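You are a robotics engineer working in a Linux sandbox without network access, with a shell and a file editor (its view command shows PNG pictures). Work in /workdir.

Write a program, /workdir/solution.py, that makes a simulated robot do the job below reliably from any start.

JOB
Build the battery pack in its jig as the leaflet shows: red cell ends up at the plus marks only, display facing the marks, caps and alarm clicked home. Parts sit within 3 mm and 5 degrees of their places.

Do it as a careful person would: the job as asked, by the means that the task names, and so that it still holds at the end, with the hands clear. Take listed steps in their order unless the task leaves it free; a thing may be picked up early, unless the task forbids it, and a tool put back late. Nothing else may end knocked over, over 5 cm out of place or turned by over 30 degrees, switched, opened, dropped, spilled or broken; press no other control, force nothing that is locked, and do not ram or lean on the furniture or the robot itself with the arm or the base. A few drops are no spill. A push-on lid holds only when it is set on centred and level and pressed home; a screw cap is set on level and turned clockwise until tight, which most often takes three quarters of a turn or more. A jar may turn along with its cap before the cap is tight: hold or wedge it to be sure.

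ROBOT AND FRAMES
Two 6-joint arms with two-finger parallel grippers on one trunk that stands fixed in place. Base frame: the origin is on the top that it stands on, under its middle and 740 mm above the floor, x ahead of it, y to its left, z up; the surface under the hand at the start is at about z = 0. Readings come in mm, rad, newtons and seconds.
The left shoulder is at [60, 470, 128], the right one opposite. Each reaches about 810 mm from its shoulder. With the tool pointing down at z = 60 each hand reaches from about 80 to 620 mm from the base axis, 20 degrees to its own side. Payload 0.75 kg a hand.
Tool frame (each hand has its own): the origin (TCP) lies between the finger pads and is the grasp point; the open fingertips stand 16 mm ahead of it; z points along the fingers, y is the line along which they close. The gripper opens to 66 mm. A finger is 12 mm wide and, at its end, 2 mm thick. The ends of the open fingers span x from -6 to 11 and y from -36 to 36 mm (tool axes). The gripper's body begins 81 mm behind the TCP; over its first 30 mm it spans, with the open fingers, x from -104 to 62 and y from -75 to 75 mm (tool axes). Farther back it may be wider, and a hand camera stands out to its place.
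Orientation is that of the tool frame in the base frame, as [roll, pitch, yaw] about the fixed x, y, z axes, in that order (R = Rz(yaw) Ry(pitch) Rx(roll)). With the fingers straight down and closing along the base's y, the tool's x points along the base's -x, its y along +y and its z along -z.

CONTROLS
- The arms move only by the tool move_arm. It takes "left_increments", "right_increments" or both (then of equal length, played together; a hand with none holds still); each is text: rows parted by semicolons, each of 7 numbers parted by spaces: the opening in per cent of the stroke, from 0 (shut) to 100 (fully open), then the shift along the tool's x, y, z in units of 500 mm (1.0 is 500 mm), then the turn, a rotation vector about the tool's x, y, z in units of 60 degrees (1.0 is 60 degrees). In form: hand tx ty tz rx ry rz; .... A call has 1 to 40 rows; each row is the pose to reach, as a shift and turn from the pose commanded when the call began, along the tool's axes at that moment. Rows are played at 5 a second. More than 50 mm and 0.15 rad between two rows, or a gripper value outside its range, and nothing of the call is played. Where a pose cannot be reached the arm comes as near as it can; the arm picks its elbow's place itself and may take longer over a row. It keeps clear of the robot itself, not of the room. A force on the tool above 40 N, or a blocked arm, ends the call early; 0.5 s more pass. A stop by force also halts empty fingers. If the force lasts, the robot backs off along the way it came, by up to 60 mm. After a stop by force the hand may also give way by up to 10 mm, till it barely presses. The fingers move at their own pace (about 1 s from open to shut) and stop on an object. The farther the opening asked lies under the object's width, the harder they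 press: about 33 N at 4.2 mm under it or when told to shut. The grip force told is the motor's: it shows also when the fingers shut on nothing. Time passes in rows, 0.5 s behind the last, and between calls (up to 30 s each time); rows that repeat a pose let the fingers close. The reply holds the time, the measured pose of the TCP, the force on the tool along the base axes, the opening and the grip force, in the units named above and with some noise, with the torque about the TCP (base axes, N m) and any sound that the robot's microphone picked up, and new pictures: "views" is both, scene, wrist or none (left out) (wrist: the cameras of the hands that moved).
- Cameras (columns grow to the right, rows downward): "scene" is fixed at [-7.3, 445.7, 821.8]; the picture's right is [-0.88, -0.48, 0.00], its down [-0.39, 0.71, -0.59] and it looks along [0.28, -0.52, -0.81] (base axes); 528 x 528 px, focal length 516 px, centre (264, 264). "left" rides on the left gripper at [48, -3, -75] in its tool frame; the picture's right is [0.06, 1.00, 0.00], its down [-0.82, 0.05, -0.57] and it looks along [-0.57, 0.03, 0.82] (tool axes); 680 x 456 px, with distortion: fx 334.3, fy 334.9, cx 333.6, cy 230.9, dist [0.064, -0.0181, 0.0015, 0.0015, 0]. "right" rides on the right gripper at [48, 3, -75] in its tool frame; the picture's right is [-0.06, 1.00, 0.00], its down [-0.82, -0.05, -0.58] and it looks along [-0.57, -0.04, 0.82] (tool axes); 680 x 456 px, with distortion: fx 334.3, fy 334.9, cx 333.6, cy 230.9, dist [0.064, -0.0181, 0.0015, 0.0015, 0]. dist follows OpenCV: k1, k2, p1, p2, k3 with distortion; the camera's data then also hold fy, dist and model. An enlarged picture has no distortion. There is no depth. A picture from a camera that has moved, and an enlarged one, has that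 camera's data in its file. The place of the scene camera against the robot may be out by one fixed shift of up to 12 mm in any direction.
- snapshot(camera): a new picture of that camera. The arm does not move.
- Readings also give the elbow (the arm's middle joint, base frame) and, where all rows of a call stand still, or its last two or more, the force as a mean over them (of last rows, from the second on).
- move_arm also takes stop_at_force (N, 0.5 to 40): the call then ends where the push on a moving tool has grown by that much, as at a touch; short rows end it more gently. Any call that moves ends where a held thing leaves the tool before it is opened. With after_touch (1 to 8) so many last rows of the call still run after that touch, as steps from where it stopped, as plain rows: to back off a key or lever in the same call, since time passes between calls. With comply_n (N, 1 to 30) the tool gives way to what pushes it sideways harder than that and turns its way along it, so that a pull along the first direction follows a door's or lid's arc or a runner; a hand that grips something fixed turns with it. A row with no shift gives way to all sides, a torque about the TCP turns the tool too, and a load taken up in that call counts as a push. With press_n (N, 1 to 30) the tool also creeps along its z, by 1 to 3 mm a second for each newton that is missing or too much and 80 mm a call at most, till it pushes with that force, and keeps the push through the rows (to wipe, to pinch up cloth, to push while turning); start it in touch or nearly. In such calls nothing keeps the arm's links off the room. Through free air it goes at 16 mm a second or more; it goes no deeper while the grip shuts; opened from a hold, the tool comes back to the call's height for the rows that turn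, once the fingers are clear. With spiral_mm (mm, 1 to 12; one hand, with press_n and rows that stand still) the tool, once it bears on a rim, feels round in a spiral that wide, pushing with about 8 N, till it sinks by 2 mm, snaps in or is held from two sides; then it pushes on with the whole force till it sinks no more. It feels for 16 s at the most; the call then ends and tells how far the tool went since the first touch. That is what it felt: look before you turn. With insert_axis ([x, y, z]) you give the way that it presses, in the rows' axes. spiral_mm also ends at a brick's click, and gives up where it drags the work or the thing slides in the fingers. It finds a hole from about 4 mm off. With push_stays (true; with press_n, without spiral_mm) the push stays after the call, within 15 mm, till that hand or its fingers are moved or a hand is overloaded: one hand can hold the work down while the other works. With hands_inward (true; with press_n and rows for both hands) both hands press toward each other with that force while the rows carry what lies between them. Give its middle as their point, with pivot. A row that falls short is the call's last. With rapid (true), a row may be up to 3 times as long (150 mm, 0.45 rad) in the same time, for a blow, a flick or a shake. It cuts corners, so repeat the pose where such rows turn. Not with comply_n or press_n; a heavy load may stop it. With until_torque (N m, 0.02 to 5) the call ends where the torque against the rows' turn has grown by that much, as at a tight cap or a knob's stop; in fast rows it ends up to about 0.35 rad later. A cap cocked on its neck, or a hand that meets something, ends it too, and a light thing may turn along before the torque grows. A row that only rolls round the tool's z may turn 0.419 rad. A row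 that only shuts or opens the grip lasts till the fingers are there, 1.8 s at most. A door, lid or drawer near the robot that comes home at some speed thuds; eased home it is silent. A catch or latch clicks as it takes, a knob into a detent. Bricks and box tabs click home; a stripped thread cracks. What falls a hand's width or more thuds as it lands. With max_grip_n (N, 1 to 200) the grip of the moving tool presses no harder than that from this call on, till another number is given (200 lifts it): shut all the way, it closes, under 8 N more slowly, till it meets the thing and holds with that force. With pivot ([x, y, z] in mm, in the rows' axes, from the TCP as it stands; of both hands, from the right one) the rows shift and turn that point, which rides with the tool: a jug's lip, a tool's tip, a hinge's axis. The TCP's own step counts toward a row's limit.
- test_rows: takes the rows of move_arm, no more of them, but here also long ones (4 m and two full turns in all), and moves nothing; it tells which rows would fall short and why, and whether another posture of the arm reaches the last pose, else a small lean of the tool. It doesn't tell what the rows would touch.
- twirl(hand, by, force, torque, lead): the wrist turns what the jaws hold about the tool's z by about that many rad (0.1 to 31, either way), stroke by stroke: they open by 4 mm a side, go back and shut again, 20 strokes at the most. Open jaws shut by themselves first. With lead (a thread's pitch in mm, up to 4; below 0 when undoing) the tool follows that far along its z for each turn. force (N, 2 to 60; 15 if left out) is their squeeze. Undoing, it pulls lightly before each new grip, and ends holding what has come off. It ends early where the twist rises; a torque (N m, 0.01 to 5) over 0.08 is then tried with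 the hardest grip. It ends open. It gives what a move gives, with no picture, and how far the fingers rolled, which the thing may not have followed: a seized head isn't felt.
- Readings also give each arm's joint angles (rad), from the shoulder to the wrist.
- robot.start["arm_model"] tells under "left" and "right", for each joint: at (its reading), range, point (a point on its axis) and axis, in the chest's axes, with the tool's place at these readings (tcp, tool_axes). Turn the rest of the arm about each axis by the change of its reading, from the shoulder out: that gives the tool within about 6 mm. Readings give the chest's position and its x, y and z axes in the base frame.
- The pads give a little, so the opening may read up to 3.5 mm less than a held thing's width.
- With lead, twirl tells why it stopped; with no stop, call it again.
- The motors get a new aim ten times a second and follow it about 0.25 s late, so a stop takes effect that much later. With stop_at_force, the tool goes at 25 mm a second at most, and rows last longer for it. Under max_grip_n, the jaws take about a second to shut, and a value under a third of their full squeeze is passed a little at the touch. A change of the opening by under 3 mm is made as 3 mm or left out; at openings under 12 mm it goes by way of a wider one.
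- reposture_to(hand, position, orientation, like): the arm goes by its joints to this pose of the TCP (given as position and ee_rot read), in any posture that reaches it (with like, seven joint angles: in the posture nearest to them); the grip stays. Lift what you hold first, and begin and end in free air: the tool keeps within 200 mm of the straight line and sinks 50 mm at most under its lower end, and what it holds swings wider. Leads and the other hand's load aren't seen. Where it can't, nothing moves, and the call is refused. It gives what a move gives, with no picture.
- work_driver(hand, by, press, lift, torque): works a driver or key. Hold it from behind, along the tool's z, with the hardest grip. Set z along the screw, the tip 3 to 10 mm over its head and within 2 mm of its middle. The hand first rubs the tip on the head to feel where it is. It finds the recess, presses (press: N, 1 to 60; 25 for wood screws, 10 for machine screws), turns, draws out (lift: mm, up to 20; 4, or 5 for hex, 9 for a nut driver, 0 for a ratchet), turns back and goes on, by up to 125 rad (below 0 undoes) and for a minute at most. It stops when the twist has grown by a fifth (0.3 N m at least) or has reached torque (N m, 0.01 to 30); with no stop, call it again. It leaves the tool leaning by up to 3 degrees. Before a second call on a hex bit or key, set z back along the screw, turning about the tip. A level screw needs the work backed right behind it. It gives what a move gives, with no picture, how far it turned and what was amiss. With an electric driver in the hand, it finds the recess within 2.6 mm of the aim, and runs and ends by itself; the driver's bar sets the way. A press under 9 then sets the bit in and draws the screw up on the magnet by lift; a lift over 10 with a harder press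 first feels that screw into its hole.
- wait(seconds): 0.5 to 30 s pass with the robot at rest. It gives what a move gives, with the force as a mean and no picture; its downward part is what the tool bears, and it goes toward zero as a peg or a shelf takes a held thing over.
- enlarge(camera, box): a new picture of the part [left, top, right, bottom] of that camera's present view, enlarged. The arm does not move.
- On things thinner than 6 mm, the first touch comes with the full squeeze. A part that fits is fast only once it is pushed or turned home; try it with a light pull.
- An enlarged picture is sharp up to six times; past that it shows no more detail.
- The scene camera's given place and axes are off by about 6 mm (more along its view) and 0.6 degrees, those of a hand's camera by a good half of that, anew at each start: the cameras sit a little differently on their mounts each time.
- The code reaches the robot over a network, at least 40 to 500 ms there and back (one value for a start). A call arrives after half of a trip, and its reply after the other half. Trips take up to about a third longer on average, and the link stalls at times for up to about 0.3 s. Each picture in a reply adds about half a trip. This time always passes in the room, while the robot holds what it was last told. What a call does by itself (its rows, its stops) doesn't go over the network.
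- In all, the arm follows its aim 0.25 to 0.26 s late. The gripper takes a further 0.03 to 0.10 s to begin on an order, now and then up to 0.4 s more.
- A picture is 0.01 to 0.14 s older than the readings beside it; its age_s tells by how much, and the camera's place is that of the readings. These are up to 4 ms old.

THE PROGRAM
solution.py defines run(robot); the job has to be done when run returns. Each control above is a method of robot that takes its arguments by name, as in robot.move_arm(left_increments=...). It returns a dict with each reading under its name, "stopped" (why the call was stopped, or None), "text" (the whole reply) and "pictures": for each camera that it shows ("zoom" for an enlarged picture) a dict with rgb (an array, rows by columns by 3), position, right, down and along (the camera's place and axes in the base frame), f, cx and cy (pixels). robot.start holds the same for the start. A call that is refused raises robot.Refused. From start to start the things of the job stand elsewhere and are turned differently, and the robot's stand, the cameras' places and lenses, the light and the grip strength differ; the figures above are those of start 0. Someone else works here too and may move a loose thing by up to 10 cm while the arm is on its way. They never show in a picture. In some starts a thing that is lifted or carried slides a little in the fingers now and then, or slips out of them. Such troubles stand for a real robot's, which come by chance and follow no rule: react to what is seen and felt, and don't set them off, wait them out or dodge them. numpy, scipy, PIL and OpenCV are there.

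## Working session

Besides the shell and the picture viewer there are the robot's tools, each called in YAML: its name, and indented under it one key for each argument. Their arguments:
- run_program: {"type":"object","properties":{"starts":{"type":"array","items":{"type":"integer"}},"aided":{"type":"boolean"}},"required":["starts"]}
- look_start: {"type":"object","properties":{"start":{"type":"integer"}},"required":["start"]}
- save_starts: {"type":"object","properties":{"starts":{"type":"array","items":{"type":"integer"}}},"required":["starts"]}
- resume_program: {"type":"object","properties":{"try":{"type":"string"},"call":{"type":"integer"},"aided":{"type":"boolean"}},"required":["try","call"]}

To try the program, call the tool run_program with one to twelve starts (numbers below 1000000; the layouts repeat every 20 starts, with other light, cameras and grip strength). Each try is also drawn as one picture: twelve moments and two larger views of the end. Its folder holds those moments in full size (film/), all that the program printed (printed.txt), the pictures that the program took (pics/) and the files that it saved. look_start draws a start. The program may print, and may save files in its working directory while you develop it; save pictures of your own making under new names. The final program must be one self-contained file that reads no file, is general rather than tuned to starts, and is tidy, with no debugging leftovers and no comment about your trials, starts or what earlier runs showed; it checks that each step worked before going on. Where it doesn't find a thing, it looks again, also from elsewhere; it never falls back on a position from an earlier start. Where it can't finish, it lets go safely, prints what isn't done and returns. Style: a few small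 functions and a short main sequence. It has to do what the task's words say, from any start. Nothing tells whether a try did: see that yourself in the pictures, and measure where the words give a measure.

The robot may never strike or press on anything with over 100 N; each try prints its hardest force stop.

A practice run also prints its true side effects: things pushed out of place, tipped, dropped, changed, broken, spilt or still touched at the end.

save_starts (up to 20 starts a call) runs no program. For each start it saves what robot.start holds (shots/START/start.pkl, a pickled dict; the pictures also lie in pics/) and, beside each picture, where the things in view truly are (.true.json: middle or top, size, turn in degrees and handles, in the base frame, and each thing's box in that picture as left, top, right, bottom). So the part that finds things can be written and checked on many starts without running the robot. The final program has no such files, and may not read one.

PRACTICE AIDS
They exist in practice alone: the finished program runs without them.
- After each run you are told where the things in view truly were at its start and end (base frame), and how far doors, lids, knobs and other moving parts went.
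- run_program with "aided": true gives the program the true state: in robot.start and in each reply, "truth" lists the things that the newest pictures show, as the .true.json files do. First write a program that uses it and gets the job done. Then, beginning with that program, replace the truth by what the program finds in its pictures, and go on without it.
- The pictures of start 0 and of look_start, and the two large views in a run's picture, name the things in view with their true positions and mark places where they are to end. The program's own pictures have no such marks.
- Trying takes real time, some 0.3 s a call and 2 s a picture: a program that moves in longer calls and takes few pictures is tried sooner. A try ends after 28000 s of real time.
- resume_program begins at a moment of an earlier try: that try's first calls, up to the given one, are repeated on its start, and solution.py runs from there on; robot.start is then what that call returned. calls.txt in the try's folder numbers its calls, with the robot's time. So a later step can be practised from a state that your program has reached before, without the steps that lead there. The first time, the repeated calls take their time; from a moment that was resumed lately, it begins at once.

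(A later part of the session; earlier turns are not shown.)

```bash
cd /workdir && cat src/g_bench.py src/h_see.py src/i_recognise.py
```

```text
# ---------------------------------------------------------------- the bench as a map of heights

GRID = np.stack(np.meshgrid(np.arange(-100, 760, 2.0), np.arange(-640, 640, 2.0), [0], indexing="ij"), -1)[:, :, 0]


def spot(points):
    """The map's indices under these points."""
    index = np.clip((points[..., :2] - GRID[0, 0, :2]) / 2 + 0.5, 0, np.array(GRID.shape[:2]) - 1).astype(int)
    return index[..., 0], index[..., 1]


def widen(image, mm):
    return cv2.dilate(image, cv2.getStructuringElement(cv2.MORPH_ELLIPSE, (2 * (mm // 2) + 1,) * 2))


def relief(bodies):
    top = np.zeros(GRID.shape[:2], np.float32)
    for shape, at in bodies:
        i, j = spot(apply(at, shape.corners))
        patch = np.s_[i.min():i.max() + 1, j.min():j.max() + 1]
        eye = at[:3, 3] + 1e6 * Z
        far = shape.cast(apply(inv(at), eye), unit(GRID[patch].reshape(-1, 3) - eye) @ at[:3, :3])[0]
        top[patch] = np.maximum(top[patch], eye[2] - far.reshape(top[patch].shape))
    return top


class Bench:
    """All that is known: both arms, the board, the parts, and where other things stand."""

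    def __init__(self, robot):
        self.robot, self.arms = robot, [Arm(robot, side) for side in SHOULDER]
        self.board, self.parts, self.clutter = None, [], relief([(STAND, np.eye(4))])

    def bodies(self, *but):
        held = [arm.held for arm in self.arms]
        known = [(part.kind.shape, part.at) for part in self.parts if part not in [*but, *held]]
        return known if BOARD in but else known + [(BOARD, self.board)]

    def heights(self, *but):
        return np.maximum(self.clutter, relief(self.bodies(*but)))


def clearances(heights):
    """The heights as fingertips, fingers, palm and forearm have to keep them."""
    return np.array([widen(heights, side) + above for side, above in ((2, 0.7), (6, 4), (18, 8), (40, 25))])


def hand_cost(arm, tools, opening, clear):
    """How unwise each tool pose is, for the joints and for what the arm would come near."""
    points, grade = hand_points(opening)
    q = arm.joints(tools)
    cost = strain(q)
    good = cost < 60
    points = apply(tools[good], points)
    under = spot(points)
    touch, near = ((clear[(grade + k, *under)] - points[..., 2]).max(1) for k in (0, 1))
    elbow, wrist = (chain(q[good])[1][:, 2:4] + arm.foot[:3, 3]).swapaxes(0, 1)
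    forearm = np.linspace(elbow, wrist, 8, axis=1)
    touch = np.maximum(touch, (clear[3][spot(forearm)] + 20 - forearm[..., 2]).max(1))
    cost[good] += 15 * np.sqrt(np.maximum(touch, 0)) + 0.25 * np.clip(near, 0, 16)
    return np.where(good, cost, 1e3)


def travel(bench, arm, tool):
    """Parks the other arm and takes this one's tool to a pose."""
    for other in bench.arms:
        if other is not arm and norm(other.tool[:3, 3] - parking(other)[:3, 3]) > 60:
            carry(bench, other, parking(other))
    carry(bench, arm, tool)


def parking(arm):
    side = np.sign(arm.foot[1, 3])
    return arm.foot @ turn(Z, -15 * side) @ pose((230, 0, 110)) @ turn(Y, 180)


def carry(bench, arm, tool):
    """Takes the tool to a pose by its joints, rising over whatever is in the way."""
    ends = np.array([arm.q, arm.joints(tool)])
    tools = arm.model(np.linspace(*ends, int(np.ptp(ends, axis=0).max() / 2.5) + 2))
    points = hand_points(arm.width)[0]
    if arm.held:
        points = np.r_[points, apply(arm.in_hand, arm.held.kind.skin[0])]
    points = apply(tools, points)
    rise = (np.maximum(widen(bench.heights(), 24), 65)[spot(points)] + 18 - points[..., 2]).max(1)
    rise = maximum_filter1d(np.clip(rise, 0, 150), 5)
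    tools = pose(np.maximum(rise, gaussian_filter1d(rise, 2))[:, None] * Z) @ tools
    path = arm.joints(tools)
    path[:, 2] = np.maximum(path[:, 2], 28)
    moved = (rise[0] < 3 or arm.line(arm.model(path[0]), 15)) and arm.follow([*path[2:-1:2], path[-1]])
    if not (moved and (rise[-1] < 3 or arm.line(tool, 15))):
        raise Trouble("the arm was stopped on its way")


def vantage(bench, arm, point, distance, wish):
    """A tool pose near the wished turn from which the camera has a clear view of the point, and its cost."""
    yaw, lean, tip = np.meshgrid(np.arange(-180, 180, 15), np.arange(-45, 46, 15), np.arange(-30, 31, 15))
    turns = (wish @ turn(Z, yaw) @ turn(Y, lean) @ turn(X, tip)).reshape(-1, 4, 4)
    turns = turns[angle(turns[:, :3, 2], -Z) < 50]
    tools = pose(point) @ turns @ pose(-arm.mount[:3, 3] - distance * apply(turn(Y, -18), Z))
    heights = bench.heights()
    sight = point + np.linspace(22, distance, 60)[:, None] * unit((tools @ arm.mount)[:, None, :3, 3] - point)
    cost = hand_cost(arm, tools, 66, clearances(np.maximum(heights, 45) + 15))
    cost += 20 * (widen(heights, 6)[spot(sight)] > sight[..., 2]).any(1)
    cost += (norm(unstep(inv(wish) @ turns)[:, 3:], axis=1) / 25) ** 2
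    return tools[cost.argmin()], cost.min()


# ---------------------------------------------------------------- finding the board

def table_tones(view, z=0.0):
    """The picture laid onto the map, and where on the map it shows anything."""
    pixels = view.project(GRID + z * Z)
    return tones(sample(view.soft, pixels)), view.shows(pixels)


def find_board(view):
    """The board's pose in a picture, and the share of its edges that was found."""
    tone, shown = table_tones(view, BOARD_TOP)
    green = shown & (tone[..., 0] < -0.14) & (tone[..., 1] < -0.02)
    evidence = np.float32(green - 0.5 * (shown & (tone[..., 0] > 0.05) & (tone[..., 1] < -0.12)))[::2, ::2]
    around = np.stack(np.mgrid[-80:81, -80:81, 0:1], -1)[:, :, 0] * 4.0
    found = []
    for yaw in range(0, 180, 3):
        inside = (np.abs(apply(turn(Z, -yaw), around)) <= BOARD.half[0] + Z).all(2)
        cover = cv2.filter2D(evidence, -1, np.float32(inside), borderType=cv2.BORDER_CONSTANT)
        found.append((cover.max(), yaw, GRID[::2, ::2].reshape(-1, 3)[cover.argmax()]))
    _, yaw, middle = max(found, key=lambda f: f[0])
    fits = []
    for flip in (0, 180):
        at = pose(middle) @ turn(Z, yaw + flip) @ pose(-BOARD.mid[0] * X)
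        for sigma in ([15, 15, 6, 0.5, 0.5, 3], [4, 4, 4, 0.4, 0.4, 1]):
            at, share, _ = fit(BOARD, at, [view], sigma)
        fits.append((pose(at[:3, 3] * (1, 1, 0)) @ turn(Z, np.degrees(np.arctan2(at[1, 0], at[0, 0]))), share))
    return max(fits, key=lambda f: f[1])


def sight_board(bench, arm):
    """Takes a picture, and learns from the board in it where the arm truly is."""
    view, doubt = arm.look(), arm.doubt()
    best = None, 0.0, None
    for _ in range(3):
        at = fit(BOARD, bench.board, [view], 1.5 * doubt, bench.bodies(BOARD), view.pose)[0]
        best = max(best, fit(BOARD, at, [view], 6 * UNMODELLED, bench.bodies(BOARD), view.pose), key=lambda f: f[1])
        if best[1] > 0.45:
            break
    at, share, info = best
    DEBUG(arm.side, 'share %.2f' % share, unstep(inv(view.pose) @ bench.board @ inv(at) @ view.pose) if share else '', np.sqrt(np.diag(doubt)))
    if share > 0.33:
        arm.learn(bench.board @ inv(at) @ view.pose, info)
    return view, arm.q


def survey(bench):
    """Pictures of the whole bench from both hands."""
    views = []
    for arm in bench.arms:
        side, taken = np.sign(arm.foot[1, 3]), []
        for x, y, yaw, lean in ((-10, 90, 0, 0), (-50, 60, -70, -15), (-110, 90, -160, 0),
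                                (-150, 130, -20, 10), (-50, 190, 70, 0)):
            point = apply(bench.board, BOARD.mid[0]) + (x, side * y, 0)
            travel(bench, arm, vantage(bench, arm, point, 330, turn(Z, side * yaw) @ turn(Y, 180 + lean))[0])
            taken.append(sight_board(bench, arm))
        for view, q in taken:
            view.pose = arm.model(q) @ arm.mount
            views.append(view)
    return views


def find_clutter(bench, views):
    """Heights to keep off: the robot's stand, and wherever the views show something wide instead of bare table."""
    board = widen(np.uint8(relief([(BOARD, bench.board)]) > 0), 10)
    bare, seen = 0, 0
    for view in views:
        tone, shown = table_tones(view)
        wood = shown & (widen(board, 90) > board) & (norm(tone[..., :2] - TONES[HUE["wood"], :2], axis=2) < 0.15)
        if wood.sum() > 500:
            red, blue, bright = np.moveaxis(tone - np.median(tone[wood], axis=0), 2, 0)
            off = np.abs(red - blue) + 0.5 * np.abs(red + blue) + 0.4 * np.maximum(-bright - 0.05, 0)
            bare, seen = bare + (shown & (off < 0.1)), seen + shown
    other = cv2.medianBlur(np.uint8((bare < 0.3 * seen) > board), 7)
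    other = cv2.morphologyEx(other, cv2.MORPH_OPEN, widen(np.pad(np.uint8([[1]]), 11), 22))
    depth = 2 * cv2.distanceTransform(widen(other, 4), cv2.DIST_L2, 3)
    return np.maximum(np.minimum(12 * depth, np.clip(1.6 * depth, 90, 150)), relief([(STAND, np.eye(4))]))


# ---------------------------------------------------------------- recognising the parts

def likelihoods(rgb):
    """How likely these colours are under each paint, plain or in glare."""
    paints = np.array(list(PAINT.values()))
    tone, like = tones(rgb)[..., None, :], 0
    for share, typical in ((1, TONES), (0.5, tones(np.minimum(1.15 * paints + 40, 255)))):
        strength, out, off = norm(typical[:, :2], axis=1), unit(typical[:, :2] + 1e-4), tone - typical
        miss = np.stack([(off[..., :2] * out).sum(-1), (off[..., :2] * out[:, ::-1] * (1, -1)).sum(-1), off[..., 2]], -1)
        spread = np.c_[0.04 + 0.2 * strength, 0.04 + 0.07 * strength, 0.17 + 0 * strength]
        spread[[HUE["wood"], HUE["mat"]], :2] = 0.055, 0.04
        like = like + share * np.float32((1 + ((miss / spread) ** 2).sum(-1) / 6) ** -4 / spread.prod(1))
    return like


class Evidence:
    """For every second pixel of a view, how much it speaks for each paint rather than for the bare bench."""

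    def __init__(self, bench, view, *sought):
        self.view, rgb = view, view.soft[::2, ::2]
        self.pixels = np.dstack(np.meshgrid(*map(np.arange, rgb.shape[1::-1]))) * 2
        ground = view.on_level(self.pixels, BOARD_TOP)
        inside = (BOARD.half[0] - np.abs(apply(inv(bench.board), ground) - BOARD.mid[0]))[..., :2].min(2)
        weight = view.open[::2, ::2] * (inside > -230) * np.where(bench.clutter[spot(ground)] > 0, 0.2, 1)
        gain = ((rgb + 1) / np.where(inside[..., None] > 0, PAINT["mat"], PAINT["wood"]))[weight == 1]
        like = likelihoods(rgb / (np.median(gain, axis=0) if len(gain) > 500 else 1))
        bare = (like[..., HUE["wood"]] * (inside < 6) + like[..., HUE["mat"]] * (inside > -6))[..., None]
        self.votes = np.float32(weight[..., None] * (like - bare - 3) / (like + bare + 12))
        for shape, at in bench.bodies(*sought):
            self.explain(shape, at)

    def explain(self, shape, at):
        """Lets a known body account for the pixels that it covers."""
        for lo, hi, paint in zip(shape.lo, shape.hi, shape.paint):
            corners = apply(at, np.array(np.meshgrid(*zip(lo, hi))).reshape(3, -1).T)
            if paint != HUE["mat"] and apply(inv(self.view.pose), corners)[:, 2].min() > 20:
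                outline = cv2.convexHull(np.int32(np.rint(self.view.project(corners) / 2)))
                covered = widen(cv2.fillConvexPoly(np.zeros(self.votes.shape[:2], np.uint8), outline, 1), 2) > 0
                alike = norm(TONES[:, :2] - TONES[paint, :2], axis=1) < 0.25
                votes = self.votes[covered]
                self.votes[covered] = np.maximum(votes, 0) * ~alike * (votes[:, paint, None] < 0.2)


def support(kind, poses, evidence, count=400):
    """The evidence for a part at each of these poses, and how much of it could have been seen."""
    points, normals, paints = (column[:count] for column in kind.skin)
    points, normals = apply(poses, points), normals @ poses[:, :3, :3].swapaxes(1, 2)
    total, seen = 0, 0
    for one in evidence:
        to_eye = one.view.eye - points[:, 0]
        facing = np.maximum(normals @ (350 * to_eye / (to_eye ** 2).sum(1, keepdims=True))[..., None], 0)[..., 0]
        column, row = np.clip(one.view.project(points) / 2 + 0.5, 0, one.pixels[-1, -1] / 2).astype(int).transpose(2, 0, 1)
        votes = one.votes[row, column, paints]
        total, seen = total + (facing * votes).mean(1), seen + (facing * np.abs(votes)).mean(1)
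    return total, seen


def draw_poses(kind, evidence, floor, count):
    """Resting poses that put some point of the part on some pixel of its main paint."""
    points, _, paints = kind.skin
    main = np.bincount(paints).argmax()
    poses = turn(Z, RNG.uniform(0, 360, count)) @ RNG.choice(kind.rests, count)
    point = apply(poses, RNG.choice(points[paints == main], count)[:, None])[:, 0]
    for one, k in zip(evidence, np.array_split(np.arange(count), len(evidence))):
        weight = cv2.erode(np.maximum(one.votes[..., main], 0), np.ones((2, 2))).ravel() ** 4 + 1e-9
        pixels = RNG.choice(one.pixels.reshape(-1, 2), len(k), p=weight / weight.sum())
        level = floor[spot(one.view.on_level(pixels, point[k, 2:]))][:, None] + RNG.exponential(3, (len(k), 1))
        poses[k, :3, 3] += one.view.on_level(pixels, point[k, 2:] + level) - point[k]
    return poses


def improve(kind, poses, evidence, floor, keeps=(40, 40, 30, 30, 20, 20, 12, 12, 8, 8, 6, 6, 4, 4)):
    """Jiggles the most promising poses towards more evidence and a likely way to lie. Gives the best."""
    size = kind.shape.bounds[1] - kind.shape.bounds[0]
    sigma = np.r_[2 + size / 8, 200 / np.maximum(size[[1, 2, 1]], size[[2, 0, 0]]) + 3]
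    score = support(kind, poses, evidence, 60)[0]
    for keep, scale in zip(keeps, np.geomspace(1, 0.15, len(keeps))):
        jiggle = RNG.normal(size=(keep, 30, 6)) * sigma * scale * (RNG.random((keep, 30, 6)) < 0.5)
        jiggle[:, 0] = 0
        tries = poses[np.argsort(-score)[:keep], None] @ pose(kind.middle) @ step(jiggle) @ pose(-kind.middle)
        tilt = angle(tries[..., None, 2, :3], kind.rests[:, 2, :3]).min(-1)
        points = apply(tries, kind.skin[0][:80])
        gap = (points[..., 2] - floor[spot(points)]).min(-1)
        scores = support(kind, tries.reshape(-1, 4, 4), evidence, int(60 / scale))[0].reshape(keep, -1)
        scores /= 1 + (scores > 0) * ((tilt / 80) ** 2 + (gap / 20) ** 2)
        poses, score = tries[np.arange(keep), scores.argmax(1)], scores.max(1)
    return poses[score.argmax()]


def recognise(bench, kind, evidence):
    """The best supported pose of one more part of this kind, or None."""
    floor = cv2.erode(np.maximum(relief([(BOARD, bench.board)]), bench.clutter - 70), np.ones((3, 3)))
    for _ in range(4):
        at = improve(kind, draw_poses(kind, evidence, floor, 5000), evidence, floor)
        total, seen = np.ravel(support(kind, at[None], evidence))
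        DEBUG(kind.name, apply(at, kind.middle), 'total %.2f quality %.2f' % (total, total / (seen + 0.05)))
        for one in evidence:
            one.explain(kind.shape, at)
        if total > 0.3 * (seen + 0.05):
            return at


def take_stock(bench, views):
    """Finds the clutter and all the parts that are not yet built in."""
    bench.parts = [part for part in bench.parts if part.seat is not None]
    bench.clutter = find_clutter(bench, views)
    evidence = [Evidence(bench, view) for view in views]
    for kind in KINDS:
        for _ in range(kind.count - sum(part.kind is kind for part in bench.parts)):
            at = recognise(bench, kind, evidence)
            if at is not None:
                bench.parts.append(Part(kind, at))


def flaws(view, shape, at):
    """How much the picture has of edges on a body's plain faces, and of plainness where it has a hole."""
    pixels = np.dstack(np.meshgrid(*map(np.arange, view.open.shape[::-1])))[::3, ::3]
    far, paint = shape.cast(apply(inv(at), view.eye), view.rays(pixels.reshape(-1, 2)) @ at[:3, :3])
    body = np.uint8(far < np.inf).reshape(pixels.shape[:2]) & view.open[::3, ::3]
    hole = body & (paint == HUE["dark"]).reshape(body.shape)
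    plain, size = body - hole, int(0.4 * view.f / norm(at[:3, 3] - view.eye) + 0.5)
    for pixel in visible_edges(view, shape, at, ())[1]:
        cv2.circle(plain, np.int32(np.rint(pixel / 3)), size, 0, -1)
    bright = tones(cv2.blur(view.soft, (3, 3))[::3, ::3])[..., 2]
    slope = cv2.morphologyEx(bright, cv2.MORPH_GRADIENT, np.ones((2, 2)))
    stray = (slope[cv2.erode(plain, np.ones((3, 3))) > 0] > 0.06).sum() / (plain.sum() + 50)
    even = hole.sum() > 40 and np.ptp(np.percentile(bright[cv2.erode(hole, np.ones((2, 2))) > 0], [5, 95])) < 0.04
    return 2 * stray + 0.2 * even


def best_way_up(kind, at, views, others):
    """Tries all the ways a part could lie near this pose on close views. Gives the best, and its merit."""
    middle = apply(at, kind.middle)
    flat = at[:3, np.abs(at[2, :3]).argmin()]
    yaws = turn(Z, np.degrees(np.arctan2(flat[1], flat[0])) + np.arange(0, 360, 30))
    ways = [at]
    for way in (yaws[:, None] @ pose(rot=kind.rests[:, :3, :3])).reshape(-1, 4, 4):
        if all(norm(unstep(inv(way) @ old @ kind.twins)[:, 3:], axis=1).min() > 14 for old in ways):
            ways.append(pose(middle) @ way @ pose(-kind.middle))
    for sigma, some, keep in (([3, 3, 3, 5, 5, 9], views[:1], 6), ([3, 3, 3, 5, 5, 5], views, 1)):
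        tried = []
        for way in ways:
            merit = 0
            for view in some:
                way, share, _ = fit(kind.shape, way, [view], sigma, others, pose(apply(way, kind.middle)))
                merit += (share - (flaws(view, kind.shape, way) if keep == 1 else 0)) / len(some)
                DEBUG('%.2f %.2f' % (share, flaws(view, kind.shape, way))) if keep == 1 else 0
            tried.append((merit, way))
        merits, ways = zip(*sorted(tried, key=lambda t: -t[0])[:keep])
    return ways[0], merits[0]
```

```bash
cd /workdir && cat src/j_plan.py src/k_skills.py dev/x3.py dev/dbg.py dev/lib.py dev/gt.py dev/build.py dev/mont.py
```

```text
# ---------------------------------------------------------------- planning grasps

ROOM = 12  # how much wider than a part the fingers open for it


@lru_cache
def grasps(kind):
    """Every way to hold a kind of part: the tool's pose on the part, the width pinched, and a cost."""
    found = []
    for point, axis, width, cost in kind.pinches:
        points, grade = hand_points(width + 4)
        for side, lean, (depth, shallow) in product(ENDS, range(-180, 180, 10), ((1.5, 2), (4, 0.5), (7, 0))):
            along = X if axis is Z else -Z
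            square = pose(point, np.c_[np.cross(side * axis, along), side * axis, along])
            tool = square @ turn(Y, lean) @ pose((depth - TIP) * Z)
            if apply(inv(tool), kind.shape.corners)[:, 2].min() > -40:
                if (kind.shape.gaps(apply(tool, points[grade == 0])) > 0.5).all():
                    found.append((tool, width, cost + shallow))
    return [np.array(column) for column in zip(*found)]


def holds(bench, kind, at, clear, upright=1.0):
    """For each arm and grasp, the cost of holding a part at this pose, and the best twin of that pose."""
    on_part, widths, own = grasps(kind)
    tools = at @ kind.twins[:, None] @ on_part
    tilt, slope = angle(tools[..., :3, 2], -Z), np.abs(tools[..., 2, 1])
    costs = np.full((2, *tilt.shape), 1e3)
    for (k, arm), width in product(enumerate(bench.arms), set(widths)):
        some = (tilt < 75) & (slope < (0.2 if len(kind.twins) > 2 else 0.5)) & (widths == width)
        if some.any():
            costs[k, some] = (hand_cost(arm, tools[some], width + ROOM, clear)
                              + 0.3 * strain(arm.joints(pose(40 * Z) @ tools[some])))
    costs += own / 2 + upright * (tilt / 30) ** 2 + 30 * slope ** 2
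    return costs.min(1), at @ kind.twins[costs.argmin(1)]


def resting_places(kind, heights):
    """Poses in which a part could be put down for a new grasp, at the roomiest level spots."""
    level = np.uint8((widen(heights, 4) + widen(-heights, 4) < 0.5) & (heights < BOARD_TOP + 1))
    low = np.uint8(heights < 25)
    room, air = (2 * cv2.distanceTransform(mask, cv2.DIST_L2, 3) for mask in (level, low))
    size = norm(kind.shape.bounds[1] - kind.shape.bounds[0]) / 2
    worth = (np.minimum(room, size + 30) + air / 3) * (room > size + 6) * (np.abs(GRID - (260, 0, 0)) < (150, 290, 1)).all(2)
    for _ in range(4):
        best = np.unravel_index(worth.argmax(), worth.shape)
        if worth[best]:
            for rest in kind.rests:
                spins = abs(rest[2, 2]) > 0.5 and len(kind.twins) > 2
                for yaw in range(0, 1 if spins else 360, 45):
                    yield pose(GRID[best] + heights[best] * Z) @ turn(Z, yaw) @ rest
        worth[norm(GRID - GRID[best], axis=2) < 130] = 0


class Move:
    """One pick and place: the arm, its grasp, the part's pose before and after, and whether that is its seat."""

    def __init__(self, bench, part, start, end, cost, final):
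        arm, grasp = np.unravel_index((start[0] + end[0]).argmin(), start[0].shape)
        self.arm, self.part, self.cost, self.final = bench.arms[arm], part, cost, final
        self.on_part, self.width, _ = (column[grasp] for column in grasps(part.kind))
        self.start, self.goal = start[1][arm, grasp], end[1][arm, grasp]


def plan(bench, part, goal, regrasp=None):
    """The first move of the cheapest way to the goal; regrasp is the price of putting the part down between."""
    kind, heights = part.kind, bench.heights(part)
    clear = clearances(heights)
    start, end = holds(bench, kind, part.at, clear), holds(bench, kind, goal, clear, 1.5)
    move = Move(bench, part, start, end, (start[0] + end[0]).min(), True)
    if regrasp is None or move.cost < regrasp + 8:
        return move
    stops = [holds(bench, kind, at, clear) for at in resting_places(kind, heights)]
    if stops:
        table = np.array([stop[0].ravel() for stop in stops])
        onward = (table + end[0].ravel()).min(1)
        onward = np.minimum(onward, [((table + row).min(1) + regrasp + onward).min() for row in table])
        costs = (table + start[0].ravel()).min(1) + regrasp + onward
        if costs.min() < move.cost:
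            return Move(bench, part, start, stops[costs.argmin()], costs.min(), False)
    return move


# ---------------------------------------------------------------- picking and placing

def refit(arm, shape, at, sigma, others, points=None, frame=None):
    """A body's pose from an enlarged picture of it, and the share of its edges that was found."""
    view = arm.zoom(apply(at, 1.15 * (shape.corners - shape.bounds.mean(0)) + shape.bounds.mean(0)) if points is None else points)
    frame = pose(apply(at, shape.bounds.mean(0))) if frame is None else frame
    first = at
    best = max((fit(shape, at, [view], wide * np.array(sigma), others, frame) for wide in (1, 2)), key=lambda f: f[1])
    at, share, _ = fit(shape, best[0], [view], np.array(sigma), others, frame, False)
    DEBUG('  refit share %.2f' % share, unstep(inv(frame) @ at @ inv(first) @ frame))
    SHOW(view, [(shape, at)], others)
    return at, share


def inspect(bench, part):
    """Looks at a part from nearby and from several sides, to make sure where it is and how it lies."""
    kind, wide, close = part.kind, [], []
    arm = bench.arms[int(part.middle[1] < 0)]
    heading = np.degrees(np.arctan2(*(part.middle - arm.foot[:3, 3])[1::-1]))
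    for k in range(3):
        reach = 170 + norm(kind.shape.bounds[1]) + 60 * (k == 0)
        options = [vantage(bench, arm, part.middle, reach, turn(Z, heading + flip) @ turn(Y, 160)) for flip in (0, 180)]
        travel(bench, arm, min(options, key=lambda option: option[1])[0])
        if k < 2:
            wide.append(arm.look())
        if k == 1:
            at = recognise(bench, kind, [Evidence(bench, view, part) for view in wide])
            if at is None:
                raise Trouble(f"the {kind.name} is not where it was")
            part.at = at
        if k and kind.clicks:
            close.append(arm.zoom(part.middle + (norm(kind.shape.bounds[1]) / 2 + 14) * np.r_[np.eye(3), -np.eye(3)]))
            part.at, merit = best_way_up(kind, part.at, close, bench.bodies(part))
            SHOW(close[-1], [(kind.shape, part.at)], bench.bodies(part))
            DEBUG('  way up', part.middle, part.at[:3, 2], 'merit %.2f' % merit)
            if merit < 0.25:
                raise Trouble(f"the {kind.name} cannot be made out")
        elif k:
            return
        heading = heading + 90 if k == 0 or abs(part.at[2, 2]) > 0.7 else np.degrees(np.arctan2(*part.at[1::-1, 2]))


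def pick(bench, move):
    """Takes hold of a part and lifts it clear."""
    arm, part, shape = move.arm, move.part, move.part.kind.shape
    tool = move.start @ move.on_part
    above = max(apply(move.start, shape.corners)[:, 2].max() - apply(tool, TIP * Z)[2], 8) + 18
    arm.opening = (move.width + ROOM) / 0.66
    travel(bench, arm, pose(above * Z) @ tool)
    arm.play([arm.aim])
    at, share = refit(arm, shape, move.start, [3, 3, 1.5, 2, 2, 3], bench.bodies(part))
    if share < 0.3:
        raise Trouble(f"the {part.kind.name} is not where it was")
    part.at, tool = at, at @ move.on_part
    arm.line(pose((above - 12) * Z) @ tool, 6)
    arm.line(pose(6 * Z) @ tool, 5)
    arm.creep(tool, TIP * Z, 0, 6)
    arm.grip(0)
    arm.held, arm.in_hand = part, inv(arm.tool) @ part.at
    DEBUG('  gripped %.1f of %.1f' % (arm.width, move.width), arm.reply[arm.side + '_grasp_force'])
    arm.in_hand[1, 3] -= apply(arm.in_hand @ move.on_part, TIP * Z)[1]
    if abs(arm.width - move.width + 2) > 4:
        raise Trouble(f"the fingers missed the {part.kind.name}")
    arm.line(pose(25 * Z) @ arm.tool, 5)


def check_hold(arm, others):
    """Measures how the part sits in the fingers."""
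    shape = arm.held.kind.shape
    at, share = refit(arm, shape, arm.tool @ arm.in_hand, [1.5, 0.5, 1.5, 1.5, 4, 1.5], others, frame=arm.tool @ pose(TIP * Z))
    if share < 0.25:
        raise Trouble(f"the {arm.held.kind.name} has slipped")
    arm.in_hand = inv(arm.tool) @ at


def place(bench, move, seat, guide):
    """Carries the held part over its seat, aims it by what the camera shows there, and sinks it in."""
    arm, part, kind = move.arm, move.part, move.part.kind
    base = bench.board if guide is None else guide.at
    shape, relative = CASE if guide is None else guide.kind.shape, inv(base) @ move.goal
    others = bench.bodies(guide or BOARD)
    mouth = move.goal[:3, 3] * (1, 1, 0) + (apply(move.goal, kind.shape.corners)[:, 2].min() + kind.entry) * Z
    side = arm.in_hand[1, :3] @ move.goal[:3, :3].T * 38 * (kind.shape.bounds[1, 1] > 50)
    travel(bench, arm, pose(side + (kind.entry + 16) * Z) @ move.goal @ inv(arm.in_hand))
    arm.play([arm.aim])
    check_hold(arm, bench.bodies())
    if move.final:
        held = (kind.shape, arm.tool @ arm.in_hand)
        around = mouth + (norm(kind.shape.bounds[1, :2]) + 35) * np.r_[np.eye(3), -np.eye(3)] * (1, 1, 0.3)
        base, share = refit(arm, shape, base, [2, 2, 1.5, 0.3, 0.3, 0.6], others + [held], around, pose(mouth))
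    tool = base @ relative @ inv(arm.in_hand)
    point = apply(inv(tool), mouth - kind.entry * Z)
    arm.line(pose((kind.entry + 14) * Z) @ tool, 6)
    arm.line(pose((kind.entry + 6) * Z) @ tool, 5)
    left = arm.creep(pose(-3 * Z) @ tool, point, kind.entry + 2, 18 if kind.clicks else 9) - 3
    DEBUG('  left %.1f' % left)
    SHOW(arm.look(), [(kind.shape, arm.tool @ arm.in_hand)], [])
    part.at = arm.tool @ arm.in_hand
    arm.nudge(3 * Z)
    arm.grip(move.width + 8)
    arm.held = None
    arm.line(pose(45 * Z) @ arm.tool, 6)
    arm.play([arm.aim])
    part.at, share = refit(arm, kind.shape, base @ relative, [1.5, 1.5, 2, 1.5, 1.5, 1.5], bench.bodies(part))
    if move.final:
        part.at, part.seat = bench.board @ seat, seat
def run(robot):
    bench = Bench(robot)
    bench.board, share = find_board(View(robot.start['pictures']['scene']))
    take_stock(bench, survey(bench))
    for kind, seat, by in STEPS:
        goal = bench.board @ seat
        guide = next((p for p in bench.parts if p.kind is by), None)
        part = min((plan(bench, p, goal) for p in bench.parts if p.kind is kind and p.seat is None), key=lambda m: m.cost).part
        for i in range(3):
            if kind.clicks or abs(part.at[2, 2]) < 0.7: inspect(bench, part)
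            move = plan(bench, part, goal, 8)
            DEBUG('MOVE', kind.name, part.middle, move.arm.side, 'cost %.1f' % move.cost, move.final, 't', move.arm.reply['t'], 'tilts %.0f %.0f' % (angle((move.start @ move.on_part)[:3, 2], -Z), angle((move.goal @ move.on_part)[:3, 2], -Z)))
            pick(bench, move); place(bench, move, seat, guide)
            if move.final: break


import pickle, time
np.set_printoptions(precision=2, suppress=True, linewidth=170)
def DEBUG(*a):
    if globals().get('OFFLINE'): return print(*a)
    with open('debug.txt', 'a') as f: print(*a, file=f)
def pack(v):
    return dict(png=cv2.imencode('.png', np.dstack([v.rgb, v.open]))[1], f=v.f, centre=v.centre, pose=v.pose)
def unpack(d):
    im = cv2.imdecode(d['png'], cv2.IMREAD_UNCHANGED)
    v = View(dict(rgb=np.ascontiguousarray(im[..., :3]), f=d['f'], cx=d['centre'][0] + .5, cy=d['centre'][1] + .5), d['pose']); v.open = np.ascontiguousarray(im[..., 3])
    return v
class Spy:
    def __init__(s, robot): s.robot, s.start, s.Refused, s.truth = robot, robot.start, robot.Refused, {}; s.keep(robot.start)
    def keep(s, r):
        for t in r.get('truth') or []: s.truth[(t['name'], tuple(t['centre']))] = t
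        if r.get('truth'): s.last = r['truth']
        return r
    def __getattr__(s, k): return lambda **kw: s.keep(getattr(s.robot, k)(**kw))

import re
def HEARD(r):
    m = re.findall(r'[^\n]*(?:click|sound|thud|heard)[^\n]*', r['text'], re.I)
    return ' | '.join(m)[:200]
SHOWN = [0]
def SHOW(view, bodies, others):
    if globals().get('OFFLINE'): return
    im = view.rgb[:, :, ::-1].copy(); im[view.open == 0] //= 2
    for s, at in bodies:
        for p in visible_edges(view, s, at, others)[1]:
            cv2.circle(im, tuple(np.int32(np.rint(p * 16))), 14, (255, 0, 255), -1, cv2.LINE_AA, 4)
    SHOWN[0] += 1; cv2.putText(im, str(SHOWN[0]), (5, 25), 0, 0.8, (255, 255, 255), 2)
    cv2.imwrite('show%03d.jpg' % SHOWN[0], im); DEBUG('  [show %d]' % SHOWN[0])
    pickle.dump(dict(view=pack(view), bodies=[(s.solids, at) for s, at in bodies], others=[(s.solids, at) for s, at in others]), open('show%03d.pkl' % SHOWN[0], 'wb'))
import sys, json, pickle, glob, os, time
OFFLINE=True
sys.path.insert(0, '/workdir/dev')
from mont import mont
for f in [g[9:] for g in sorted(glob.glob('/workdir/src/*.py'))]:
    exec(compile(open('/workdir/' + f).read(), f, 'exec'))
exec(open('/workdir/dev/dbg.py').read())
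def loadpic(png):
    d = json.load(open(png[:-4] + '.json')); d['rgb'] = np.ascontiguousarray(cv2.imread(png)[:, :, ::-1]); return d
def overlay(view, bodies, scale=2, crop=None):
    im = cv2.resize(view.rgb[:, :, ::-1], None, fx=scale, fy=scale, interpolation=cv2.INTER_CUBIC)
    for i, (s, at) in enumerate(bodies):
        _, px, n, pa = visible_edges(view, s, at, bodies[:i] + bodies[i + 1:])
        for p in (px + 0.5) * scale - 0.5:
            cv2.circle(im, tuple(np.int32(np.rint(p * 16))), 16, (255, 0, 255), -1, cv2.LINE_AA, 4)
    if crop: im = im[int(crop[1] * scale):int(crop[3] * scale), int(crop[0] * scale):int(crop[2] * scale)]
    return im
def locate(view, shape, at, sigma, others=(), coarse=True):
    frame = pose(view.eye)
    new, share, info = fit(shape, at, [view], sigma, others, frame, coarse)
    view.pose = at @ inv(new) @ view.pose
    return share, info
from scipy.spatial import cKDTree
def bundle(make, D, free, items, spacing, widths=(4,4,3,3,2.5,2,1.5,1.2), sigd=1.0, span=14):
    D = dict(D); D0 = dict(D)
    for it, width in enumerate(widths):
        S = Shape(make(D), spacing)
        T0 = np.array(make(D), float)[:, :6]
        dT = [(np.array(make({**D, k: D[k] + 0.01}), float)[:, :6] - T0) / 0.01 for k in free]
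        K = len(free); A = np.eye(K) / sigd ** 2 * 10.0; b = -np.array([D[k] - D0[k] for k in free]) / sigd ** 2 * 10; sh = []; back = []
        for I in items:
            at = I['at']; R_, J_, W_, E_ = [], [], [], []
            for v in I['views']:
                pt, px, n, pa = visible_edges(v, S, at, I.get('others', ()))
                if len(pt) < 10: continue
                loc = apply(inv(at), pt)
                corner, rounded, _ = S.edges_from(apply(inv(at), v.eye))
                idx = cKDTree(rounded).query(loc)[1]; loc = corner[idx]
                own = np.where(idx < len(S.edges[3]), S.edges[3][np.minimum(idx, len(S.edges[3]) - 1)], np.abs(S.gaps(loc) + 1e3 * ~S.round).argmin(1))
                c = np.clip((loc - S.lo[own]) / (S.hi[own] - S.lo[own]), 0, 1)
                rows = edge_rows(v, pt, n, at)
                J_.append(np.stack([((d[own, :3] * (1 - c) + d[own, 3:] * c) * rows[:, :3]).sum(1) for d in dT], 1)); R_.append(rows)
                st, w = edge_response(v, px, n, pa, span)
                where, worth = nearest_peaks(st, w, np.zeros(len(px)), width); W_.append(worth); E_.append(where)
            if not R_: continue
            rows, Jd, worth, where = map(np.concatenate, (R_, J_, W_, E_)); sh.append(worth.mean())
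            Hc = (rows.T * worth) @ rows + np.diag(1 / np.square(I.get('sigma', [2, 2, 2, 1, 1, 1]), dtype=float)); Hx = (Jd.T * worth) @ rows; g = (rows.T * worth) @ where
            A += (Jd.T * worth) @ Jd - Hx @ np.linalg.solve(Hc, Hx.T)
            b += (Jd.T * worth) @ where - Hx @ np.linalg.solve(Hc, g); back.append((I, Hc, Hx, g))
        d = np.linalg.solve(A, b)
        for k, x in zip(free, d): D[k] = round(float(D[k] + x), 3)
        for I, Hc, Hx, g in back: I['at'] = I['at'] @ step(np.linalg.solve(Hc, g - Hx.T @ d))
    print('share', np.array(sh), 'last change %.2f' % np.abs(d).max())
    print(', '.join('%s=%.2f' % (k, v) for k, v in D.items()))
    return D
def zviews(l):
    vs = [View(z) for z in l['zooms']]; full = View(l['r']['pictures'][l['side']])
    m = cv2.dilate(MASKS[l['side']].astype(np.uint8), np.ones((3, 3)))
    for v in vs:
        v.rel = inv(full.pose) @ v.pose
        g = np.dstack(np.meshgrid(np.arange(v.rgb.shape[1]), np.arange(v.rgb.shape[0])))
        v.open[sample(m, (g - v.centre) / v.f * full.f + full.centre, cv2.INTER_NEAREST) > 0] = 0
    full.open[m > 0] = 0
    return full, vs
MASKS = pickle.load(open('/workdir/dev/masks.pkl', 'rb'))
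def finger_mask(pics):
    m = np.percentile([View(p).rgb.max(2) for p in pics], 80, axis=0) < 95
    return cv2.dilate(m.astype(np.uint8), np.ones((9, 9))) > 0
# ground-truth-seeded poses for the offline data
exec(open('/workdir/dev/lib.py').read())
KN={'battery cell':CELL,'cell spacer':SPACER,'contact board':CONTACT,'lock cap':LOCK_CAP,'socket cap':SOCKET_CAP,'voltage alarm':ALARM}
RUNS=sorted(glob.glob('/workdir/runs/01[12]_start*/data.pkl'))
def load(f):
    d=pickle.load(open(f,'rb')); d['survey']=[unpack(v) for v in d['survey']]
    for c in d['close']: c['views']=[unpack(v) for v in c['views']]
    return d
if __name__=='__main__':
  out={}
  for f in RUNS:
    d=load(f); res=[]
    for t in d['truth']:
        if t['name'] not in KN: continue
        k=KN[t['name']]; p=apply(d['W'],t['centre'])
        vs=[c['views'] for c in d['close'] if c['t']['centre']==t['centre']]
        vs=vs[0] if vs else d['survey']
        best=[]
        tl=t['tilt']
        lies=[0] if tl<45 else [180] if tl>135 else [90,-90]
        for lie in lies:
            for yaw in ((0,) if k.twins.shape[0]>2 and abs(lie)!=90 else (0,90,180,270)):
                at=pose(p)@turn(Z,t['yaw']+yaw)@turn(Y,lie)@pose(-k.middle)
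                fr=pose(p)
                s=max(tl,1) if tl<45 else 3
                for sig in ([2,2,2,s,s,2],[1,1,1,2,2,2]):
                    at,sh,_=fit(k.shape,at,vs,sig,[(BOARD,d['board'])],fr)
                best.append((sh,at))
        sh,at=max(best,key=lambda b:b[0])
        res.append((k.name,at,sh,t))
        print(f[14:25],k.name,'%.2f'%sh,apply(at,k.middle)-p,'tilt %.0f/%d'%(angle(at[:3,2],Z),tl)) if sh<0.5 or norm(apply(at,k.middle)-p)>4 else None
    out[f]=res
  pickle.dump(out,open('/workdir/dev/gt.pkl','wb'))
"""python dev/build.py [extra.py ...] -> solution.py (src + extras). Files named z_* are left out when extras are given."""
import sys, glob
extra = sys.argv[1:]
files = sorted(glob.glob('/workdir/src/*.py'))
open('/workdir/solution.py', 'w').write(''.join(open(f).read() for f in files + extra))
import sys,cv2,numpy as np
def mont(files,cols=2,out='pics/t.png',rot=False,scale=1):
    g=[cv2.imread(f) if isinstance(f,str) else f for f in files]
    if rot: g=[np.ascontiguousarray(i[::-1,::-1]) for i in g]
    if scale!=1: g=[cv2.resize(i,None,fx=scale,fy=scale,interpolation=cv2.INTER_AREA if scale<1 else cv2.INTER_CUBIC) for i in g]
    H=max(i.shape[0] for i in g);W=max(i.shape[1] for i in g)
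    g=[cv2.copyMakeBorder(i,0,H-i.shape[0],0,W-i.shape[1],cv2.BORDER_CONSTANT) for i in g]
    while len(g)%cols: g.append(np.zeros_like(g[0]))
    cv2.imwrite(out,np.vstack([np.hstack(g[k:k+cols]) for k in range(0,len(g),cols)]))
if __name__=='__main__':
    a=sys.argv[1:]; o={}
    while a[0].startswith('-'):
        k=a.pop(0)
        if k=='-r': o['rot']=True
        if k=='-c': o['cols']=int(a.pop(0))
        if k=='-s': o['scale']=float(a.pop(0))
        if k=='-o': o['out']=a.pop(0)
    mont(a,**o)
```

```bash
cd /workdir && ls runs/013_start0 | head -30; wc runs/013_start0/debug.txt; grep -v creep runs/013_start0/debug.txt | grep -v '^\(left\|right\) share' | head -220
```

```text
calls.txt
debug.txt
film
film.png
pics
printed.txt
show001.jpg
show001.pkl
show002.jpg
show002.pkl
show003.jpg
show003.pkl
show004.jpg
show004.pkl
show005.jpg
show005.pkl
show006.jpg
show006.pkl
show007.jpg
show007.pkl
show008.jpg
show008.pkl
show009.jpg
show009.pkl
show010.jpg
show010.pkl
show011.jpg
show011.pkl
show012.jpg
show012.pkl
  769  7306 39972 runs/013_start0/debug.txt
cell [371.2  110.92  43.75] total 1.00 quality 0.89
cell [256.22 117.2   44.68] total 0.87 quality 0.92
cell [257.14 160.28  45.75] total 0.56 quality 0.89
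cell [389.54 174.39  44.18] total 0.50 quality 0.82
cell [258.19 205.51  43.73] total 0.49 quality 0.90
cell [319.14 206.9   43.05] total 0.26 quality 0.82
spacer [156.96  81.45  10.25] total 0.72 quality 0.87
contact board [ 412.97 -139.61   27.39] total 0.75 quality 0.65
lock cap [ 191.61 -142.79   17.07] total 1.09 quality 0.94
lock cap [ 200.79 -205.72   17.25] total 0.82 quality 0.93
alarm [ 275.05 -217.65   24.85] total 0.51 quality 0.63
socket cap [ 248.91 -299.48   15.9 ] total 0.66 quality 0.91
MOVE cell [371.2  110.92  43.75] left cost 0.0 True t 47.0 tilts 1 0
  refit share 0.45 [-0.72  0.35  0.93 -0.23  1.46  0.  ]
  [show 1]
  gripped 19.8 of 21.0 32.9
  refit share 0.56 [ 1.7  -0.62 -0.91 -0.64 -0.9   0.01]
  [show 2]
  refit share 0.71 [-0.39  0.21  0.3   0.96  0.18 -0.02]
  [show 3]
  left 2.1
  [show 4]
  refit share 0.46 [ 0.97  1.06  2.6   0.07 -0.32  0.  ]
  [show 5]
MOVE cell [257.14 160.28  45.75] left cost 0.5 True t 198.7 tilts 1 0
  refit share 0.46 [ 0.79 -1.41 -5.88 -0.69 -0.23  0.01]
  [show 6]
  gripped 19.8 of 21.0 32.9
  refit share 0.48 [ 0.11 -0.4  -1.34  0.54 -0.4   0.05]
  [show 7]
  refit share 0.64 [-0.43 -0.77  4.48  0.04 -0.05 -0.13]
  [show 8]
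  left -3.5
  [show 9]
  refit share 0.44 [ 1.29 -0.78 -7.85  0.1   0.75 -0.01]
  [show 10]
MOVE cell [258.19 205.51  43.73] left cost 0.5 True t 285.6 tilts 1 0
  refit share 0.46 [-0.34  0.83  1.6   0.16 -0.18  0.01]
  [show 11]
  gripped 19.8 of 21.0 33.4
  refit share 0.49 [-0.38 -0.16 -1.21 -0.61 -2.39 -0.03]
  [show 12]
  refit share 0.70 [-0.39 -0.21 -5.12  0.08 -0.04  0.  ]
  [show 13]
  left 8.5
  [show 14]
  refit share 0.48 [ 0.99 -1.14  8.78 -0.6  -0.66  0.08]
  [show 15]
MOVE cell [256.22 117.2   44.68] left cost 1.1 True t 381.2 tilts 7 10
  refit share 0.44 [ 1.49 -4.   -4.15 -2.58 -0.95  0.07]
  [show 16]
  gripped 19.8 of 21.0 32.8
  refit share 0.70 [ 0.69 -0.45 -2.6  -0.34  1.04 -0.02]
  [show 17]
  refit share 0.85 [-0.03 -0.    0.96  0.01 -0.24 -0.1 ]
  [show 18]
  left 22.9
  [show 19]
  refit share 0.47 [-0.26  1.88 -0.11  4.08  0.28  0.01]
  [show 20]
MOVE cell [389.54 174.39  44.18] left cost 2.0 True t 452.4 tilts 7 10
  refit share 0.43 [-0.56 -0.05  1.03 -0.91  3.17 -0.02]
  [show 21]
  gripped 19.8 of 21.0 33.1
  refit share 0.50 [ 1.85 -0.46 -1.88 -0.   -1.69 -0.01]
  [show 22]
  refit share 0.68 [ 0.52 -0.08 -0.22 -0.36  3.08 -0.14]
  [show 23]
  left 4.7
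  [show 24]
  refit share 0.42 [-0.77  0.49  3.    0.92 -2.69 -0.03]
  [show 25]
MOVE cell [319.14 206.9   43.05] left cost 2.7 True t 535.3 tilts 17 20
  refit share 0.44 [-3.17 -2.35 -1.04  0.2   1.74  0.  ]
  [show 26]
  gripped 19.8 of 21.0 32.7
  refit share 0.68 [ 0.46 -0.33 -1.76 -0.08  0.68 -0.07]
  [show 27]
  refit share 0.79 [ 0.77 -0.51  1.63 -0.02  0.12 -0.13]
  [show 28]
  left 23.2
  [show 29]
  refit share 0.44 [ 0.24  1.75 -0.35  3.39 -0.18 -0.06]
  [show 30]
MOVE spacer [156.96  81.45  10.25] left cost 4.3 True t 606.6 tilts 10 10
  refit share 0.64 [-0.38 -0.5  -1.6  -0.63  0.16 -0.05]
  [show 31]
  gripped 27.0 of 28.0 32.7
  refit share 0.62 [ 0.13 -0.43  0.27 -1.57  1.34 -0.02]
  [show 32]
  refit share 0.50 [-0.13 -4.32 -1.66  0.19  0.39 -0.08]
  [show 33]
  left 22.3
  [show 34]
  refit share 0.17 [-1.87  2.54  1.12  3.74 -3.01 -0.11]
  [show 35]
MOVE contact board [ 412.97 -139.61   27.39] right cost 5.9 True t 105.0 tilts 2 0
  refit share 0.69 [ 1.48 -0.05 -0.42 -0.42 -1.46  0.29]
  [show 36]
  gripped 12.9 of 13.8 33.3
  refit share 0.80 [ 0.17 -0.39  0.07  0.11 -0.01  0.14]
  [show 37]
  refit share 0.09 [-0.88 -0.53 -1.61  0.08 -0.02 -0.76]
  [show 38]
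  left 3.6
  [show 39]
  refit share 0.64 [-0.05  0.84  7.03 -4.12 -0.97 -0.17]
  [show 40]
lock cap [ 193.29 -142.81   15.1 ] total 0.73 quality 0.93
0.84 0.00
0.75 0.23
0.53 0.01
0.50 0.02
0.45 0.03
0.46 0.03
  [show 41]
  way up [ 192.23 -142.71   16.83] [ 0. -0.  1.] merit 0.84
0.84 0.00
0.90 0.00
0.75 0.23
0.73 0.32
0.53 0.01
0.25 0.14
0.45 0.03
0.34 0.15
0.46 0.01
0.24 0.14
0.45 0.03
0.22 0.14
  [show 42]
  way up [ 192.43 -144.76   17.01] [ 0. -0.  1.] merit 0.87
MOVE lock cap [ 192.43 -144.76   17.01] right cost 2.6 True t 772.2 tilts 20 20
  refit share 0.80 [ 0.01  2.13 -0.02  0.04  0.   -0.  ]
  [show 43]
  gripped 14.4 of 16.0 32.8
  refit share 0.86 [ 0.5  -0.65 -0.72 -0.28 -0.21 -0.09]
  [show 44]
  refit share 0.66 [ 0.48 -1.08 -0.36 -4.06 -0.46 -1.11]
  [show 45]
  left 0.5
  [show 46]
  refit share 0.86 [-0.29  0.34  0.88  3.82  0.67 -0.02]
  [show 47]
lock cap [ 202.4  -205.28   15.97] total 0.73 quality 0.93
0.86 0.00
0.76 0.24
0.50 0.02
0.48 0.03
0.41 0.02
0.40 0.03
  [show 48]
  way up [ 201.59 -205.03   17.26] [-0.  0.  1.] merit 0.86
0.86 0.00
0.93 0.00
0.76 0.23
0.78 0.32
0.50 0.02
0.37 0.15
0.48 0.02
0.20 0.14
0.45 0.03
0.30 0.14
0.42 0.03
0.40 0.14
  [show 49]
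  way up [ 201.43 -207.15   17.4 ] [ 0. -0.  1.] merit 0.89
MOVE lock cap [ 201.43 -207.15   17.4 ] right cost 0.7 True t 880.1 tilts 0 0
  refit share 0.91 [ 0.66  0.62  0.23 -0.07 -0.1  -0.  ]
  [show 50]
  gripped 14.8 of 16.0 33.3
  refit share 0.87 [-0.21 -0.51  0.25 -0.09  0.18 -0.02]
  [show 51]
  refit share 0.61 [-4.04  2.62  8.43 -1.25 -0.58 -1.63]
  [show 52]
  left -1.1
  [show 53]
  refit share 0.15 [-0.5  -0.73  0.79  0.66  1.09 -0.02]
  [show 54]
alarm [ 277.5  -214.95   30.07] total 0.45 quality 0.75
0.73 0.32
0.73 0.32
0.72 0.19
0.72 0.19
0.45 0.43
0.35 0.34
  [show 55]
  way up [ 276.88 -215.23   25.61] [ 0.01 -0.01  1.  ] merit 0.53
0.73 0.32
0.72 0.32
0.72 0.19
0.68 0.18
0.45 0.43
0.50 0.41
0.38 0.25
0.38 0.25
0.72 0.19
0.68 0.18
0.32 0.41
0.29 0.47
  [show 56]
  way up [ 276.07 -216.97   25.88] [0.02 0.01 1.  ] merit 0.51
MOVE alarm [ 276.07 -216.97   25.88] right cost 0.0 True t 987.6 tilts 1 0
  refit share 0.78 [ 1.01  0.47  0.29  0.32 -0.45  0.26]
  [show 57]
  gripped 11.8 of 12.8 33.3
  refit share 0.54 [ 0.04 -0.49 -0.13 -0.58  0.06  0.04]
  [show 58]
  refit share 0.68 [ 1.19  0.72  0.58  0.05 -0.02  0.14]
  [show 59]
  left 0.1
  [show 60]
  refit share 0.73 [ 0.54  0.77  1.2  -0.55  0.02  0.07]
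  [show 61]
socket cap [ 250.67 -297.71   14.58] total 0.76 quality 0.91
0.67 0.00
0.43 0.17
0.41 0.28
0.36 0.15
0.30 0.17
0.27 0.14
```

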